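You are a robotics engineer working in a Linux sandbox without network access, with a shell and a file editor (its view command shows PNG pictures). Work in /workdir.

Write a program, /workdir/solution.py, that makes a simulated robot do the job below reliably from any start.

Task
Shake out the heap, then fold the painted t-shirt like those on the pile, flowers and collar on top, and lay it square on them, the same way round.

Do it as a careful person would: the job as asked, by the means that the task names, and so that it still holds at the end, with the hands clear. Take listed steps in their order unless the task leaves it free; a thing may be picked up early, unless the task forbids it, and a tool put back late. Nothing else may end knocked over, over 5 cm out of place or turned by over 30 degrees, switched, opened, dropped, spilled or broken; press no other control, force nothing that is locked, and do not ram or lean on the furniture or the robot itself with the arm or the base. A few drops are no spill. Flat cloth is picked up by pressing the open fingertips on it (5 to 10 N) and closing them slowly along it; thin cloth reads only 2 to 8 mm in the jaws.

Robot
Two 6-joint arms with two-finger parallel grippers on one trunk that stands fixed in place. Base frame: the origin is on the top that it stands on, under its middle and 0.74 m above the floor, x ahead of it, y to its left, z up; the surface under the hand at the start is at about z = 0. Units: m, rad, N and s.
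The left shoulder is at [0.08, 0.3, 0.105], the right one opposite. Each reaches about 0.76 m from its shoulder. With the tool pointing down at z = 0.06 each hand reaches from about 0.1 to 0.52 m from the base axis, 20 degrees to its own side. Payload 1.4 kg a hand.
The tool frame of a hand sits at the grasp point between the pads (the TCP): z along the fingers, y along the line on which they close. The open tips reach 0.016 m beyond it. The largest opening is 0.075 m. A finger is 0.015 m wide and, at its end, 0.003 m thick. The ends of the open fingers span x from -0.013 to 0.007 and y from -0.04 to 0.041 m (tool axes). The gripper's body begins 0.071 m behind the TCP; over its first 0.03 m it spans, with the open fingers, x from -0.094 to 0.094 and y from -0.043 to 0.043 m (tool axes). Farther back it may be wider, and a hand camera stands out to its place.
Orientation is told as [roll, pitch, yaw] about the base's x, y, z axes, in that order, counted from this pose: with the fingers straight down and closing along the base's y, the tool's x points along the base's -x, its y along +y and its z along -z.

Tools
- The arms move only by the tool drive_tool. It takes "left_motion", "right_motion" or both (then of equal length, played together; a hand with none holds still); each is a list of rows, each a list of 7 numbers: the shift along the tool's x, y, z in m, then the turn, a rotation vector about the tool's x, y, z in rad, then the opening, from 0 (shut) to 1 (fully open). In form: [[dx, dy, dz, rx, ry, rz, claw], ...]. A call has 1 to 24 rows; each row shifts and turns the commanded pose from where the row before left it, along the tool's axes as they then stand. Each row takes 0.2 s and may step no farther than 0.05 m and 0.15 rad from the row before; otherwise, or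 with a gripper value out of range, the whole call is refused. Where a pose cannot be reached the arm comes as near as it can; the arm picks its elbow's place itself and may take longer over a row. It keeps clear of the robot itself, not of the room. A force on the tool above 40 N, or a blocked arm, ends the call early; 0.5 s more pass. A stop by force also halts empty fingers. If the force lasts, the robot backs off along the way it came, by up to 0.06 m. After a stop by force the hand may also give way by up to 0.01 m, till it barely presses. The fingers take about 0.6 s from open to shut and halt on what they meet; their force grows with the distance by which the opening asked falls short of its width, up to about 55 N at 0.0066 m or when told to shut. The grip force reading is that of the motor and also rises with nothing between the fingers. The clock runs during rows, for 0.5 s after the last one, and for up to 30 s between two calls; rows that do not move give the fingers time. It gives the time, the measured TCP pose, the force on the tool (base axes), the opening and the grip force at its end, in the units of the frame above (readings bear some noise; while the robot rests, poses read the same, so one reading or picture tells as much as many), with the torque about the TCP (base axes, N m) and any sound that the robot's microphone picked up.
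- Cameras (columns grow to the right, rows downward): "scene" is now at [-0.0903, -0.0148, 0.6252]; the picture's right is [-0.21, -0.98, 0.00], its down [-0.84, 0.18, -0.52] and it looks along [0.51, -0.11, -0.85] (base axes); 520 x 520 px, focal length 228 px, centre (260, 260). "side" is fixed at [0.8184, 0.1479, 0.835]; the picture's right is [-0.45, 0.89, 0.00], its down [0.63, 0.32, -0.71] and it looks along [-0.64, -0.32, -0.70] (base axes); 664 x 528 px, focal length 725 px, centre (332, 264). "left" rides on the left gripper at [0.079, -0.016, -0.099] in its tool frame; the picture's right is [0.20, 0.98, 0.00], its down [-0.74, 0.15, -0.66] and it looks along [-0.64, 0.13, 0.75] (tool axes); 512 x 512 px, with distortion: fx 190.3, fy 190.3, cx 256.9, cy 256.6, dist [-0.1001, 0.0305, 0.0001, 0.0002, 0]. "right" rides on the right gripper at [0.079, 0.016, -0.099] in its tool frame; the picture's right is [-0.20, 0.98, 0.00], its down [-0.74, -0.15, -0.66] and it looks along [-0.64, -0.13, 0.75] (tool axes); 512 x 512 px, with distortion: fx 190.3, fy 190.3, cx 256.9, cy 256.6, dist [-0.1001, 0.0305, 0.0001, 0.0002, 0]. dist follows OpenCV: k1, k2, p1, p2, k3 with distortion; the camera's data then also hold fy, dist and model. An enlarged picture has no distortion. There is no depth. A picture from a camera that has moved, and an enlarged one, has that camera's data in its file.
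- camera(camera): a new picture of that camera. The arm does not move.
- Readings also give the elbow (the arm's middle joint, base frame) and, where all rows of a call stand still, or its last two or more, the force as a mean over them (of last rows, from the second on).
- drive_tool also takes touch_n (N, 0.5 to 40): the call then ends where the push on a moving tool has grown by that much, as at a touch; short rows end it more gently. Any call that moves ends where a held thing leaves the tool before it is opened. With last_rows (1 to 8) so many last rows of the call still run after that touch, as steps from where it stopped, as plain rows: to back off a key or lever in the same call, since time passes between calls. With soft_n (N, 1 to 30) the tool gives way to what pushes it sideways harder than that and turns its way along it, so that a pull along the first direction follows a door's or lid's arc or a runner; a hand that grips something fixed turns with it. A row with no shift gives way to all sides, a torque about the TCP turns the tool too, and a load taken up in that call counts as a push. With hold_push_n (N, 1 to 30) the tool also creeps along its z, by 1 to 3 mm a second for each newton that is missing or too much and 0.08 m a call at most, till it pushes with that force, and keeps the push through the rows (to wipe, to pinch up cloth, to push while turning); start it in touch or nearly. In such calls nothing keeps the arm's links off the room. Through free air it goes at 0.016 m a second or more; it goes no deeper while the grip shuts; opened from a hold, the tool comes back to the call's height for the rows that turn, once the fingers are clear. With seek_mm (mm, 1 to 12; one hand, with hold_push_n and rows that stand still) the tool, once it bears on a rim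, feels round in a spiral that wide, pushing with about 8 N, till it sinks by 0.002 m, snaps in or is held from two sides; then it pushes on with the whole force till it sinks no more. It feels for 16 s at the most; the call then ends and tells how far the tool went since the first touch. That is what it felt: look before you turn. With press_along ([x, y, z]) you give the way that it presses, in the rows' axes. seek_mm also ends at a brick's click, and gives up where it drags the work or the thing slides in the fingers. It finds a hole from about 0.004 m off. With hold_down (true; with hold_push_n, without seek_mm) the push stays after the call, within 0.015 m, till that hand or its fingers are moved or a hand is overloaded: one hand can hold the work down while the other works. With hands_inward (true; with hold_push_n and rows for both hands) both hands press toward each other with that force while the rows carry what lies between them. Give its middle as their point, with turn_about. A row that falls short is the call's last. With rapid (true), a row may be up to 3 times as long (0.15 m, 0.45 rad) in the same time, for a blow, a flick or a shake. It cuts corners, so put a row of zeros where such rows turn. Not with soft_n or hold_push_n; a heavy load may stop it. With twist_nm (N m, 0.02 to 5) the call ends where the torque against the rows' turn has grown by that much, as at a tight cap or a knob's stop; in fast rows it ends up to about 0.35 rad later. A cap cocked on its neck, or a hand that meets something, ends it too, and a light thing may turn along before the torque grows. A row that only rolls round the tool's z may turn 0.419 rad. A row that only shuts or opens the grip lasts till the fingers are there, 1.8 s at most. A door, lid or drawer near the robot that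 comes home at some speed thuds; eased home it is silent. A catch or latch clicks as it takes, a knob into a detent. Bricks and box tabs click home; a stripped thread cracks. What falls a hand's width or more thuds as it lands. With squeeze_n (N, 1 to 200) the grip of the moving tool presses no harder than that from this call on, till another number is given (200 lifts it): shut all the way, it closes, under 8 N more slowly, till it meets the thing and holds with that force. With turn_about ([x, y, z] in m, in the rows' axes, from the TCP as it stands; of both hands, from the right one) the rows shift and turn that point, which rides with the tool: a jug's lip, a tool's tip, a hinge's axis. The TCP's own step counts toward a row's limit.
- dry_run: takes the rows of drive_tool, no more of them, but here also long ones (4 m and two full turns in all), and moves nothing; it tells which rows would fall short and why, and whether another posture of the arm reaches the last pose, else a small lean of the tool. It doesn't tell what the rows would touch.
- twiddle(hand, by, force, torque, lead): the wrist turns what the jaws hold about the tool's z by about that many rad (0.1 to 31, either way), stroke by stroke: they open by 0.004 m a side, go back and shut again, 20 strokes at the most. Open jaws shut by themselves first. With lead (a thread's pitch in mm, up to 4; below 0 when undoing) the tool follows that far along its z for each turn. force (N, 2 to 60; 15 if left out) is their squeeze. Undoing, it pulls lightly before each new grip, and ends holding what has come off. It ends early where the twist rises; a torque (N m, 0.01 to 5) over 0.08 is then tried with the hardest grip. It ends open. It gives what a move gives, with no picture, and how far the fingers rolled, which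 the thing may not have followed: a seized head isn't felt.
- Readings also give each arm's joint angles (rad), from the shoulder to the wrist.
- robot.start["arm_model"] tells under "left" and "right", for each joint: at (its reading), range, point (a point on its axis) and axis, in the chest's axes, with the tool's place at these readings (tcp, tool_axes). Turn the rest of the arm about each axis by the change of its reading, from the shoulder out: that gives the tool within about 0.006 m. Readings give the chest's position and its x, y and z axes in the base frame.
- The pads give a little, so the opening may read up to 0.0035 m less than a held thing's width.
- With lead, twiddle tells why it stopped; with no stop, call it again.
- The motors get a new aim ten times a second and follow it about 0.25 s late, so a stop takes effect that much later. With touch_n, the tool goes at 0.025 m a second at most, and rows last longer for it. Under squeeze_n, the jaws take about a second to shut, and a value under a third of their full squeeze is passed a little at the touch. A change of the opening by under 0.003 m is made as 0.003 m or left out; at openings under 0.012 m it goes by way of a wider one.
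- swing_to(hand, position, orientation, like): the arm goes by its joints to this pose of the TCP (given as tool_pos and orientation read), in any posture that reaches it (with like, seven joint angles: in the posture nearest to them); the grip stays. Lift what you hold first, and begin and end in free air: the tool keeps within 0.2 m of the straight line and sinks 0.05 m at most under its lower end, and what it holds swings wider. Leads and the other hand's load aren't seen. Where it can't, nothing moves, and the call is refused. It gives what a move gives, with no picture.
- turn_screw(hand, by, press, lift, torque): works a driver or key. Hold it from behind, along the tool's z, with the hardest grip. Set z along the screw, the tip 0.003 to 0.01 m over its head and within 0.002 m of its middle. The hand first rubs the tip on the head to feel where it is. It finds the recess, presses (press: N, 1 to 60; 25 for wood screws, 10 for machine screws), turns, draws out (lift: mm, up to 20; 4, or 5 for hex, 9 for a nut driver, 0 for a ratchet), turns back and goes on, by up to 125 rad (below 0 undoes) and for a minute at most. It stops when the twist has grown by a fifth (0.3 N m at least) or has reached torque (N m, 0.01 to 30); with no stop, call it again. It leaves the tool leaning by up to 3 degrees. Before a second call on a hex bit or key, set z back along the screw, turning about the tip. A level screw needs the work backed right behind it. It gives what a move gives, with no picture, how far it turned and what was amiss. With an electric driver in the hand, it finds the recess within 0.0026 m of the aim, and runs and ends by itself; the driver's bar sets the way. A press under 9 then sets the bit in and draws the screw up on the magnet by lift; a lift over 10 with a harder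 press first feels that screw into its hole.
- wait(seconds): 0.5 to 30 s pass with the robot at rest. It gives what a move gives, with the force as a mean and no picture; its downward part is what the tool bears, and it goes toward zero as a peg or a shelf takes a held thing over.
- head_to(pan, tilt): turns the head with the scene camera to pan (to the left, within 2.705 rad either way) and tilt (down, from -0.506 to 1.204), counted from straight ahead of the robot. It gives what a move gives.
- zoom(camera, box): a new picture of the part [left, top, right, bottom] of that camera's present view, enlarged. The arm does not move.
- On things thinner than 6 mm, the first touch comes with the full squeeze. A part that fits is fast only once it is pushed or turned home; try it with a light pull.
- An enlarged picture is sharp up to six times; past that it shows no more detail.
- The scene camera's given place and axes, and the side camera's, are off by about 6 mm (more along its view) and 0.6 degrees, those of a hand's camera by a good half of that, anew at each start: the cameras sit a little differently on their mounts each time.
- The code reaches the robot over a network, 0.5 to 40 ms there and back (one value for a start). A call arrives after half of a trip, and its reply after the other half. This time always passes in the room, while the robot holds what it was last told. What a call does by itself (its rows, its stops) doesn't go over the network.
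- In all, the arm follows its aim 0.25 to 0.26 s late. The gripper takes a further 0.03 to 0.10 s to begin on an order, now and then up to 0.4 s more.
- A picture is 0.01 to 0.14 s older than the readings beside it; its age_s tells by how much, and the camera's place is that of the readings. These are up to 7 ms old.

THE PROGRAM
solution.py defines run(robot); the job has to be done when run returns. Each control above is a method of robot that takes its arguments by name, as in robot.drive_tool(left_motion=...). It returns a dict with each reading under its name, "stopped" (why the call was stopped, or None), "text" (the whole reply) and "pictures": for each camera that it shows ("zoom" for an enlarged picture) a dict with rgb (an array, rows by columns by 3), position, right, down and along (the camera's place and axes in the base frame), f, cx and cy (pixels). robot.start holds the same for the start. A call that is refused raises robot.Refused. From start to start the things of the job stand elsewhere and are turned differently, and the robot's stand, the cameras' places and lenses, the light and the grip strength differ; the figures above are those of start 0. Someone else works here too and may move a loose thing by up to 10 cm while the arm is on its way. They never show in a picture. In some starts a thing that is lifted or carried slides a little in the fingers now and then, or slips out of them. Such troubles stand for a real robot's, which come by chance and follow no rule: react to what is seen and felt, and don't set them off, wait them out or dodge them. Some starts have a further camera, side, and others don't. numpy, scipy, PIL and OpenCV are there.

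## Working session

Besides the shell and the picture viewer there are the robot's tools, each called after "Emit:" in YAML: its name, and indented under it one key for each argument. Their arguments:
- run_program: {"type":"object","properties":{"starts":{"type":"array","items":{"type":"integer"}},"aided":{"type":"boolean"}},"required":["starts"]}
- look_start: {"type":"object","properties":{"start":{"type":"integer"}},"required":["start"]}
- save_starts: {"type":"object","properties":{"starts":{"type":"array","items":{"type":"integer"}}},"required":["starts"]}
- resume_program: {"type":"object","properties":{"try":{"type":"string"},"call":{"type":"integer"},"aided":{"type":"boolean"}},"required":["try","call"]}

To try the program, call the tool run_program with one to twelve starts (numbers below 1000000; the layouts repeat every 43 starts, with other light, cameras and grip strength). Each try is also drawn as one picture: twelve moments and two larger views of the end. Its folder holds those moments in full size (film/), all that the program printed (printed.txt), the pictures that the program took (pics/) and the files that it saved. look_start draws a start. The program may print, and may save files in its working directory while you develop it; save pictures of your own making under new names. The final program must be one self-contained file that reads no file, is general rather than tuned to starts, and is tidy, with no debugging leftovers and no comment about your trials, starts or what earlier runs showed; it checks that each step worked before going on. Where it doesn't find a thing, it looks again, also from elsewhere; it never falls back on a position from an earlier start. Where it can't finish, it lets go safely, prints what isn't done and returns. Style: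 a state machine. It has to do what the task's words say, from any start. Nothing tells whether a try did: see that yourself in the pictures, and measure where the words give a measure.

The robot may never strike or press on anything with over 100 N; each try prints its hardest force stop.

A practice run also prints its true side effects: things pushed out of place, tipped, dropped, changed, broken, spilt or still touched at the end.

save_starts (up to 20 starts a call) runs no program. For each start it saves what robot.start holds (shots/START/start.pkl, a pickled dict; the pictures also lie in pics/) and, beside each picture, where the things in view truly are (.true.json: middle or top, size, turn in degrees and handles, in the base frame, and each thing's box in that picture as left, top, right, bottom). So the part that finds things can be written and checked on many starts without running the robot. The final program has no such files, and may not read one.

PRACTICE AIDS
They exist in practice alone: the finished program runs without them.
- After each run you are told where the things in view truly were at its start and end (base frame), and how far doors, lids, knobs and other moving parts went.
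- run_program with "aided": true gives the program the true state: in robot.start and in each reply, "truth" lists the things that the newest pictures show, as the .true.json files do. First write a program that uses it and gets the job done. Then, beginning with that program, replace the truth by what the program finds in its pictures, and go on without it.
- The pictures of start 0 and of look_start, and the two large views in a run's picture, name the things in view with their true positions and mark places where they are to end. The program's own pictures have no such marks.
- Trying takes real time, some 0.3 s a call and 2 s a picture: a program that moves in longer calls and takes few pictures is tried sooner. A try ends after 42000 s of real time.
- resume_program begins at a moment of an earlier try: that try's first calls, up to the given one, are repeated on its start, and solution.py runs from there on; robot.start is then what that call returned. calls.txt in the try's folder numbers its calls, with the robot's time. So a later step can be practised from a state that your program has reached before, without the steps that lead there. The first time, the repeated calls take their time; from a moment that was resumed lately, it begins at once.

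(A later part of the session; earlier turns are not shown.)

View /workdir/dev/m.png

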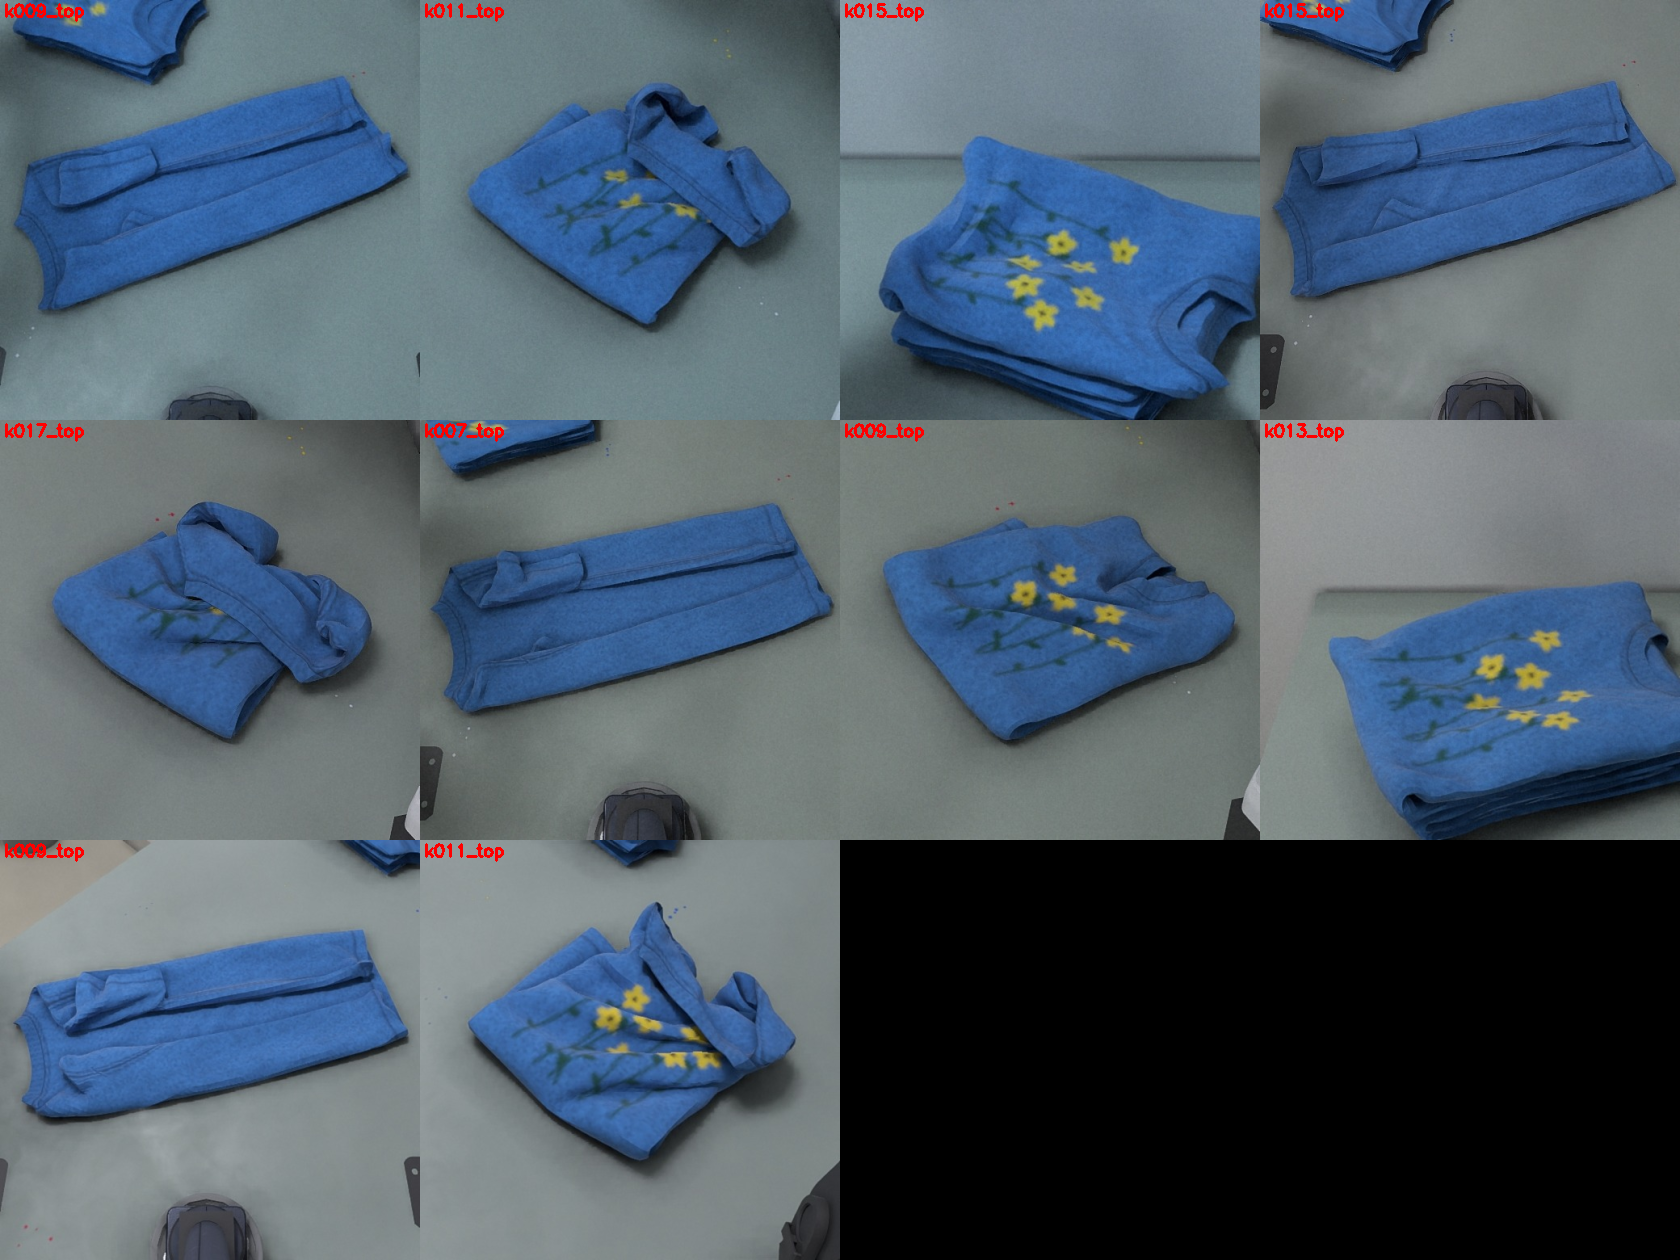

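```bash
cd /workdir/dev; wc -l p1.py p2.py p3.py p4.py p5.py; cat p5.py
```

```text
   257 p1.py
   479 p2.py
   401 p3.py
   446 p4.py
   395 p5.py
  1978 total


# ----------------------------------------------------------------- the job

class Job(Bench):
    """The state machine: each state is a method that gives the next one."""
    MOST_STEPS, MOST_SECONDS = 300, 39000
    WIDTH = 0.19
    SLEEVE = (0.2, -0.045)
    # The outline of the shirt once it is laid down by a corner of its hem (y below 0) and the cuff across from that.
    DIAGONAL = np.array([(0.02, 0.25), (0.02, 0.08), (0.02, -0.08), (0.02, -0.25), (0.11, -0.2), (0.21, -0.14), (0.3, -0.125),
                         (0.29, 0.0), (0.26, 0.09), (0.19, 0.17), (0.11, 0.22), (0.16, 0.08), (0.16, -0.07)])
    # Out, down and back over the fold: distance ahead and height of the shoulder and of the hem's corner, and their span.
    FLING = np.array([(0.12, 0.455, 0.12, 0.385, 0.394), (0.285, 0.43, 0.235, 0.38, 0.392), (0.265, 0.35, 0.22, 0.33, 0.395),
                      (0.08, 0.194, 0.07, 0.19, 0.4), (-0.03, 0.107, -0.035, 0.11, 0.395), (-0.105, 0.044, -0.11, 0.045, 0.38),
                      (-0.075, 0.049, -0.08, 0.05, 0.375), (-0.04, 0.02, -0.045, 0.02, 0.375)])

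    def __init__(self, robot):
        super().__init__(robot)
        self.folds, self.collar, self.holds = 0, None, {}
        self.tried, self.known = [], False
        self.failed, self.undone = [], "the shirt is not folded"
        self.began, self.steps, self.stackings = time.monotonic(), 0, 0

    @property
    def spent(self):
        """The share of the steps or of the time that is used up."""
        return max(self.steps / self.MOST_STEPS, (time.monotonic() - self.began) / self.MOST_SECONDS)

    def run(self):
        """Go from state to state till the shirt lies neatly on the pile, or trying on makes no sense."""
        state = self.survey
        while state and self.spent < 1:
            self.steps += 1
            try:
                state = state()
            except Exception as trouble:
                print(f"{state.__name__}: {trouble}")
                self.failed.append(state)
                state = self.recover if self.failed.count(state) < 8 else None
        if self.undone:
            for last_step in (self.put_down, self.arms.park):
                with suppress(Setback, self.arms.robot.Refused):
                    last_step()
            print("Not done:", self.undone)

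    def rest_clear_of(self, points):
        for hand in HANDS:
            self.arms.find_rest(hand, self.eye, points)
        self.arms.park()

    def survey(self):
        """Take the arms out of the way, find the errors of arms and camera, and find the pile."""
        cloth = np.zeros(self.grid.shape, bool)
        for _ in range(3):
            cloth |= self.eye.view().cloth & (self.room.inside(self.grid.xy) > 0)
            self.rest_clear_of(at(self.grid.xy[morph(cloth, cv2.MORPH_DILATE, 12)][::150], 0.02))
        calibrate(self.arms, self.eye)
        self.pile = self.room.pile = Pile(self.eye, self.eye.view())
        self.rest_clear_of(self.pile.points())
        self.gauge = Gauge(self.eye, self.pile)
        return self.judge

    def recover(self):
        """Let go after a setback; a shirt that cannot be taken from the table may lie on the pile."""
        self.put_down()
        if not self.gauge:
            return self.search
        return self.inspect if self.failed[-1] == self.take_off or self.failed[-2:] == [self.take_corner] * 2 else self.judge

    def search(self):
        """Turn the head and move the arms, to see the table from elsewhere."""
        self.failed.append(self.search)
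        count = self.failed.count(self.search)
        if count > 4:
            return None
        self.eye.face(0.15 * count * (-1) ** count)
        hiding = [self.eye.onto_table(self.arms.balls(hand)[7:]) for hand in HANDS]
        self.rest_clear_of(np.vstack([at(np.vstack(hiding), 0), *([self.pile.points()] if self.pile else [])]))
        return self.judge if self.gauge else self.survey

    def judge(self):
        """Look how the shirt lies and choose what to do with it; the last fold begun may or may not have been made."""
        self.arms.park()
        try:
            self.sight = sight = self.look()
        except Setback:
            return self.search if self.inspect in self.failed else self.inspect
        area = self.grid.area(sight.mask)
        if self.pile.covered and area < 0.025 and self.inspect not in self.failed:
            return self.inspect
        self.lie = lie = Lie(sight)
        self.known = self.folds < 2 and lie.misfit < (0.01 if area > 0.085 else 0.0075)
        if self.folds >= 2:
            self.box = (Box, Packet)[self.folds - 2](self.eye.at_height(sight.rim, 0.011 * (self.folds - 1)), self.collar)
            self.collar = self.box.collar
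        choices = ((self.stack, self.folds == 3 and self.box.fits()),
                   (self.fold_half, self.folds == 2 and self.box.fits()),
                   (self.fold_side, self.folds in (1, 2) and lie.misfit < 0.0045 and lie.side_fold() is not None),
                   (self.spread, self.known))
        return self.first_of(*(state for state, fits in choices if fits), *[self.rehang] * int(self.known))

    def first_of(self, *states):
        """The first of the states that has not failed too often; else the shirt is shaken out anew."""
        return next((state for state in states if self.failed.count(state) < 3), self.take_corner)

    @property
    def hem_hand(self):
        """The hand on whose side the hem must lie for the folded shirt to face as those on the pile do."""
        return "right" if self.pile.axes[1, 1] < 0 else "left"

    @property
    def deeper(self):
        """How much farther from its edge the cloth is pinched after failures."""
        return 0.006 * min(len(self.failed), 2)

    def laid(self, folds=0):
        self.release(*HANDS)
        self.folds, self.failed = folds, []
        return self.judge

    # Shaking out: the lowest point of hanging cloth is one of its corners.

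    def pinch_corner(self, corners, hand):
        """Pinch the first of the corners that the hand can take, if any; a corner is a point and the way inward from it."""
        for point, inward in corners:
            choices = self.grips({hand: (point, across(inward))})
            grips, cost = min(choices, key=lambda choice: choice[1] + choice[0][hand].axes[:2, 0] @ inward)
            if cost < 5:
                self.tried.append(point[:2])
                self.holds[hand] = grips[hand].axes, inward
                self.pinch(grips)
                return True
        return False

    def take_first(self, *rounds):
        """Pinch a corner in the first round of corners and hands that allows it, with the hand that can best lay the shirt out."""
        self.folds, plans = 0, {hand: self.plan_trail(hand) for hand in HANDS}
        for corners, hands in rounds:
            for hand in sorted(hands, key=lambda hand: plans[hand][2] + self.room.hemmed_in[hand]):
                if self.pinch_corner(corners, hand):
                    self.trail = hand, *plans[hand][:2]
                    return self.shake_out
        raise Setback("no corner of the shirt is in reach")

    def take_corner(self):
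        """Pinch a corner of the shirt on the table: a far and sharp one, a new one, and if it can be told one that suits the hand."""
        sight, lie = self.sight, self.lie

        def rank(corner):
            new = min([0.25] + [norm(corner[0] - old) for old in self.tried[-3:]])
            return 2 * corner[2] - norm(corner[0] - sight.middle) - 2 * new + (new < 0.08)

        def free(name):
            spots = [spot for spot in np.array(lie.SPOTS[name]) * [[1, 1], [-1, 1]] if self.known and self.take_corner not in self.failed and lie.lies_free(spot)]
            return [corner for corner in corners if any(norm(lie.placed(lie.fit, spot[None])[0] - corner[0][:2]) < 0.06 for spot in spots)]

        corners = [(at(self.eye.at_height(point, 0.015) + (0.025 + self.deeper) * inward, 0), inward) for point, inward, _ in sorted(sight.corners, key=rank)]
        return self.take_first((free("hem"), [self.hem_hand]), (free("cuff"), [OTHER[self.hem_hand]]), (free("hem") + corners, HANDS),
                               ([(at(sight.middle, 0), heading(0.0))], HANDS))

    def take_off(self):
        """Pinch the shirt that lies amiss on the pile."""
        print("Beginning again:", self.undone)
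        corners = sorted(self.verdict.holds(), key=lambda corner: sum(norm(corner[0][:2] - old) < 0.03 for old in self.tried[-3:]))
        return self.take_first((corners, HANDS))

    def plan_trail(self, hand):
        """A way for one hand to lay the hanging shirt's tail where the other can pinch it; its site and cost."""
        way = np.linspace([0.08, 0.0, 0.53], [-0.37, 0.0, 0.2], 4)
        tail = np.array([[0.0, 0.0, 0.0], [-0.1, 0.07, 0.0], [-0.1, -0.07, 0.0], [-0.2, 0.06, 0.0], [-0.2, -0.06, 0.0], [-0.28, 0.0, 0.0]])
        site, cost = self.site({hand: way}, tail, np.arange(-50, 51, 10) - 90 * SIDE[hand], {OTHER[hand]: tail[:3]})
        return {hand: site(way)}, site, cost

    def shake_out(self):
        """Hang the shirt from one hand, shake it, lay its tail on the table and pinch that with the other."""
        hand, ways, site = self.trail
        self.undone = "the shirt is not folded"
        self.hoist(ways)
        self.shake(at(-heading(site.angle), 0), 3)
        self.arms.move(*self.along(ways, 0.07)[1:])
        self.check_hold()
        corners = sorted((corner for corner in self.look().corners if norm(corner[0] - site.origin) < 0.3),
                         key=lambda corner: 0.1 * corner[2] - corner[0] @ heading(site.angle))
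        if not self.pinch_corner([(at(point + 0.02 * inward, 0), inward) for point, inward, _ in corners[:2]], OTHER[hand]):
            raise Setback("the shirt's tail is out of reach")
        return self.lay_across

    def rehang(self):
        """Take a corner of the hem in the hand that is to hold it, and the cuff across from it in the other."""
        for side in (1, -1):
            spots = {self.hem_hand: self.spot("hem", -side), OTHER[self.hem_hand]: self.spot("cuff", side)}
            if all(spots.values()):
                grips, cost = self.grips(spots)[0]
                if cost < 5:
                    self.folds, self.holds = 0, {hand: (grips[hand].axes, -across(spots[hand][1])) for hand in HANDS}
                    self.pinch(grips)
                    return self.lay_across
        return self.take_corner

    def go_slung(self, ways):
        """Take the cloth that both hands hold to the first points of the ways; gives the goals along them."""
        goals, _ = self.arms.attitudes(*self.slung({hand: self.arms.aim(hand) for hand in HANDS}, self.holds, ways))
        self.arms.move(*through(goals[:3], 0.07))
        self.check_hold()
        return goals[2:]

    def lay_across(self):
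        """Hang the shirt taut between both hands, shake it and lay it down."""
        def level(span):
            return {hand: np.array([[0.0, SIDE[hand] * span / 2, 0.14]]) for hand in HANDS}

        site, _ = self.site(level(0.5), [(x, y, 0) for x in (-0.08, 0.08) for y in (-0.2, 0, 0.2)], np.arange(-40, 41, 10), {})
        span = float(np.clip(norm(self.arms.pose("left")[0] - self.arms.pose("right")[0]), 0.3, 0.42))
        span += self.tauten(self.go_slung(site.ways(level(span)))[0], 0.5, 0.06)
        height = np.interp(span, [0.35, 0.47], [0.47, 0.35])
        hem_hand = self.hem_hand
        ways = {hand: np.linspace([height - 0.02, SIDE[hand] * span / 2, height], [0.0, SIDE[hand] * span / 2, 0.04 + 0.03 * (hand != hem_hand)], 4)
                for hand in HANDS}
        later = {hem_hand: ways[hem_hand][-1] * [0, 1, 0] - [[0, 0, 0], [0.02, 0, 0]], OTHER[hem_hand]: np.array([[0.28, 0.0, 0.0]])}
        site, _ = self.site(ways, at(self.DIAGONAL * [1, -SIDE[hem_hand]], 0), np.arange(-80, 81, 4), later)
        goals = self.go_slung(site.ways(ways))
        self.shake(at(-heading(site.angle), 0), 2)
        self.arms.move(*through(goals[1:], 0.06))
        self.check_hold()
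        self.tried = [point[:2] for point, _, _ in goals[-1].values()]
        return self.laid()

    # Spreading and folding

    def spot(self, name, side):
        """Where and how to pinch a point of the pattern, or None if it does not lie free."""
        lie, sight = self.lie, self.sight
        own = np.array(lie.SPOTS[name]) * [side, 1]
        if not lie.lies_free(own):
            return None
        point, inner = lie.placed(lie.fit, np.array([own, own + 0.01 * np.array(lie.INWARD[name]) * [side, 1]]))
        if name == "shoulder":
            inward = unit(inner - point)
            return at(sight.rim[norm(sight.rim - point).argmin()] + (0.016 + self.deeper) * inward, 0), across(inward)
        tip, inward, _ = min(sight.corners, key=lambda corner: norm(corner[0] - point))
        return (at(tip + (0.02 + self.deeper) * inward, 0), across(inward)) if norm(tip - point) < 0.05 else None

    def spread(self):
        """Hang the shirt by one side and fling it down; if it comes to lie on its face, fold that side over too."""
        lie, hem_hand, options = self.lie, self.hem_hand, []
        for side in (1, -1):
            spots = self.spot("hem", side), self.spot("shoulder", side)
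            if not all(spots):
                continue
            inward = np.diff(lie.placed(lie.fit, np.array([[0.08 * side, -0.1], [0.07 * side, -0.1]])), axis=0)[0]
            doubled = lie.turned_over(np.array([0.24 * side, -0.1])) != lie.turned_over(np.array([0.08 * side, -0.1]))
            choices = self.grips({hem_hand: spots[0], OTHER[hem_hand]: spots[1]})
            grips, cost = choices[0]
            edge = unit((grips["left"].point - grips["right"].point)[:2])
            flips = across(inward) @ edge < 0 and not doubled
            if cost < 6:
                options.append((0.3 * cost - 1.5 * flips + doubled, choices, edge, flips))
        if not options:
            return self.first_of(self.rehang)
        _, choices, edge, flips = min(options, key=lambda option: option[0])
        ways, site = self.plan_spread(hem_hand)
        _, grips, goals = self.best_course(choices, lambda grips: self.slung(
            {hand: (point + 0.025 * UP, axes) for hand, (point, axes) in grips.items()},
            {hand: (grip.axes, -SIDE[hand] * edge) for hand, grip in grips.items()}, ways))
        self.folds = 0
        self.pinch(grips)
        self.arms.move(*through(goals[:2], 0.07))
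        goals, extra = goals[2:], self.tauten(goals[2], 0.42, 0.02)
        self.shake(at(heading(site.angle), 0), 1)
        chest = np.mgrid[-0.08:0.08:0.008, -0.08:0.08:0.008].reshape(2, -1).T
        hem, top = ways[hem_hand][0], ways[OTHER[hem_hand]][0]
        folding = flips and self.eye.sees_flowers(top + (chest[:, :1] + 0.11) * unit(hem - top) + (chest[:, 1:] - 0.15) * UP)
        courses = [self.widened(goals, share * extra) for share in (1, 0.5, 0)]
        self.arms.move_best([*through(each[1:-3], 0.13), *through(each[-3:-2], 0.06)] for each in courses)
        if folding:
            self.arms.move_best(through(each[-2:]) for each in courses)
        self.check_hold()
        return self.laid(int(folding))

    def plan_spread(self, hem_hand):
        """The hands' ways out, down and back over the fold, at a site that also suits the later folds."""
        top = -SIDE[hem_hand]
        top_x, top_z, hem_x, hem_z, span = self.FLING.T
        ways = {hem_hand: np.c_[hem_x, (-0.014 - span / 2) * top, hem_z], OTHER[hem_hand]: np.c_[top_x, (span / 2 - 0.014) * top, top_z]}
        cloth = np.array([(-0.1, 0.2), (-0.1, 0), (-0.1, -0.215), (0.03, -0.215), (0.16, -0.215), (0.16, -0.14), (0.16, -0.07),
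                          (0.16, 0.0), (0.2, 0.04), (0.24, 0.11), (0.15, 0.18), (0.03, 0.215), (-0.08, -0.29), (0.08, -0.29)]) * [1, top]
        ends = [[0.0, 0.21 * top, 0.0], [0.0, -0.245 * top, 0.0]]
        later = {hem_hand: np.array([[0.14, -0.175 * top, 0], *ends]), OTHER[hem_hand]: np.array([[0.195, 0.14 * top, 0], *ends])}

        haul = Haul(self)

        def trouble(site):
            def pinching(x, y, closing, slack):
                spots = [(site([side * x, y * top, 0]), spun(np.array([side * closing, top]), site.angle)) for side in (1, -1)]
                return np.minimum(*[self.rough_costs(each, slack) for each in self.either_way(*spots)])

            folded = at(site([0.0, -0.155 * top, 0.0]), site.angle + np.pi * (top > 0))
            return 0.5 * (pinching(0.065, 0.18, 0.0, 0.9) + pinching(0.066, -0.265, 0.0, 3.0) + pinching(0.07, -0.055, 0.0, 0.9) + haul.trouble(folded))

        site, _ = self.site(ways, at(cloth, 0), np.arange(-60, 91, 5), later, trouble)
        return site.ways(ways), site

    def within(self, point, height, inset=0.021, spread=0.0):
        """The nearest place at which fingertips, spread to both sides, stand so far within the shirt, whose edge lies at a height."""
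        depth = self.grid.depth(self.grid.fill(self.eye.at_height(self.sight.rim, height)))
        places = self.grid.xy[depth >= inset]
        places = places[self.grid.sample(depth, [places + spread, places - spread]).min(0) >= inset]
        return at(places[norm(places - point[:2]).argmin()], 0)

    def fold_side(self):
        """Fold the second side over by its hem and its sleeve, a little farther at the hem, which is to lie hidden."""
        lie = self.lie
        side, outward = -lie.side_fold(), -heading(lie.fit[3])
        shirt, self.collar = Site(lie.fit[:2], lie.fit[2]), side * across(outward)
        line = 0.75 * self.WIDTH + (outward @ lie.unfolded(np.array([0.0, -0.1])) - lie.fit[4]) / 2
        hem, sleeve = (self.within(shirt([x * side, y, 0]), 0.003) for x, y in ((0.18, -0.44), self.SLEEVE))

        def target(point):
            along = (point - (hem + sleeve) / 2)[:2] @ self.collar
            return point + at(2 * (line - 0.009 + 0.04 * along - point[:2] @ outward) * outward + 0.04 * along * self.collar, 0)

        self.folds = 2
        self.fold(self.grips(*self.either_way((hem, outward), (sleeve, outward)), slack=0.9), target, 0.036)
        return self.judge

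    def fold_half(self):
        """Fold the collar down over the hem by the shoulders, with the flaps that lie on them.

        Cloth beyond the fingers would stay curled back, so they pinch as near the corners as both their tips allow.
        """
        box, frame = self.box, self.box.frame
        level, line = box.length - 0.04 - self.deeper, box.length - 0.032 - self.pile.size[1]

        def cornered(grip):
            edge = frame([np.sign(frame.own(grip.point)[0]) * box.width, level, 0])
            return Grip(self.within(edge, 0.012, 0.009 + self.deeper / 2, self.JAW / 2 * grip.axes[:2, 1]), grip.axes)

        def target(point):
            x, y = frame.own(point)
            return frame([1.06 * x, 2 * line - y, 0.01])

        spots = [(self.within(frame([side * box.width, level, 0]), 0.012), spun(self.collar, np.array(0.25 * side))) for side in (-1, 1)]
        choices = self.grips(*self.either_way(*spots), slack=0.9)
        self.fold([({hand: cornered(grip) for hand, grip in grips.items()}, cost) for grips, cost in choices], target, 0.055, 0.9)
        self.folds, self.collar = 3, -self.collar
        return self.judge

    def stack(self):
        """Draw the folded shirt by the ends of its fold onto the pile, or first to where the hands can change sides.

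        The hands lean a little, so that the lower layers do not slip away under their outer fingers.
        """
        box, haul, length = self.box, Haul(self), self.pile.size[1] / 2
        frame = Site(box.frame([0, length - box.length, 0])[:2], box.frame.angle)
        scoop = Rotation.from_rotvec(-0.06 * at(across(self.collar), 0)).as_matrix()

        def scooping(side):
            spots = {hand: (frame([side * SIDE[hand] * (box.width - 0.022), 0.019 + self.deeper / 2 - length, 0]), -self.collar) for hand in HANDS}
            return [({hand: Grip(point, scoop @ axes) for hand, (point, axes) in grips.items()}, cost) for grips, cost in self.grips(spots, slack=0.8)]

        def course(grips):
            ways, poses, heights = {}, route.poses, route.heights
            for hand, grip in grips.items():
                held = at(frame.own(self.anchor(grip, self.collar)), 0) * [1.04, 1, 1] - [0, 0.024, 0]
                ways[hand] = np.vstack([at(grip.point, heights[0]), self.pile.over(haul.tips(hand, at(Site(poses[1:, :2], poses[1:, 2])(held), heights[1:])))])
            return ways, {hand: turn(2, poses[:, 2] - poses[0, 2]) @ grip.axes for hand, grip in grips.items()}

        plans, choices = [], {side: scooping(side) for side in (1, -1)}
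        for route in haul.routes(np.r_[frame.origin, frame.angle], {side: each[0][1] for side, each in choices.items()}):
            if any(plan[0] < route.cost + 3 for plan in plans):
                break
            with suppress(Setback):
                cost, grips, goals = self.best_course(choices[route.side], course)
                plans.append((route.cost + cost / 2, route, grips, goals))
        if not plans:
            raise Setback("there is no way onto the pile")
        _, route, grips, goals = min(plans, key=lambda plan: plan[0])
        self.pinch(grips, 0.001 if self.failed.count(self.stack) > 1 else 0.003)
        for move, part in ((self.arms.move, goals[:-3]), (self.arms.move_true, goals[-3:-2]), (self.arms.move_true, goals[-2:])):
            if part:
                self.check_hold()
                move(*through(part))
        self.collar = across(heading(route.poses[-1, 2]))
        self.release(*HANDS)
        self.stackings += route.ends_on_pile
        return self.inspect if route.ends_on_pile else self.judge

    def inspect(self):
        """Measure the shirt on the pile, at first with a margin for the gauge's error; unless it lies neatly, begin again while there is time."""
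        self.arms.park()
        self.verdict = Verdict(self.pile, *self.gauge.measure())
        flaws = self.verdict.flaws(np.interp(self.stackings, [1, 3], [1.0, 1.15]))
        self.undone = flaws and "the shirt is on the pile, but " + ", ".join(flaws)
        return self.take_off if flaws and self.spent < 0.7 else None
```

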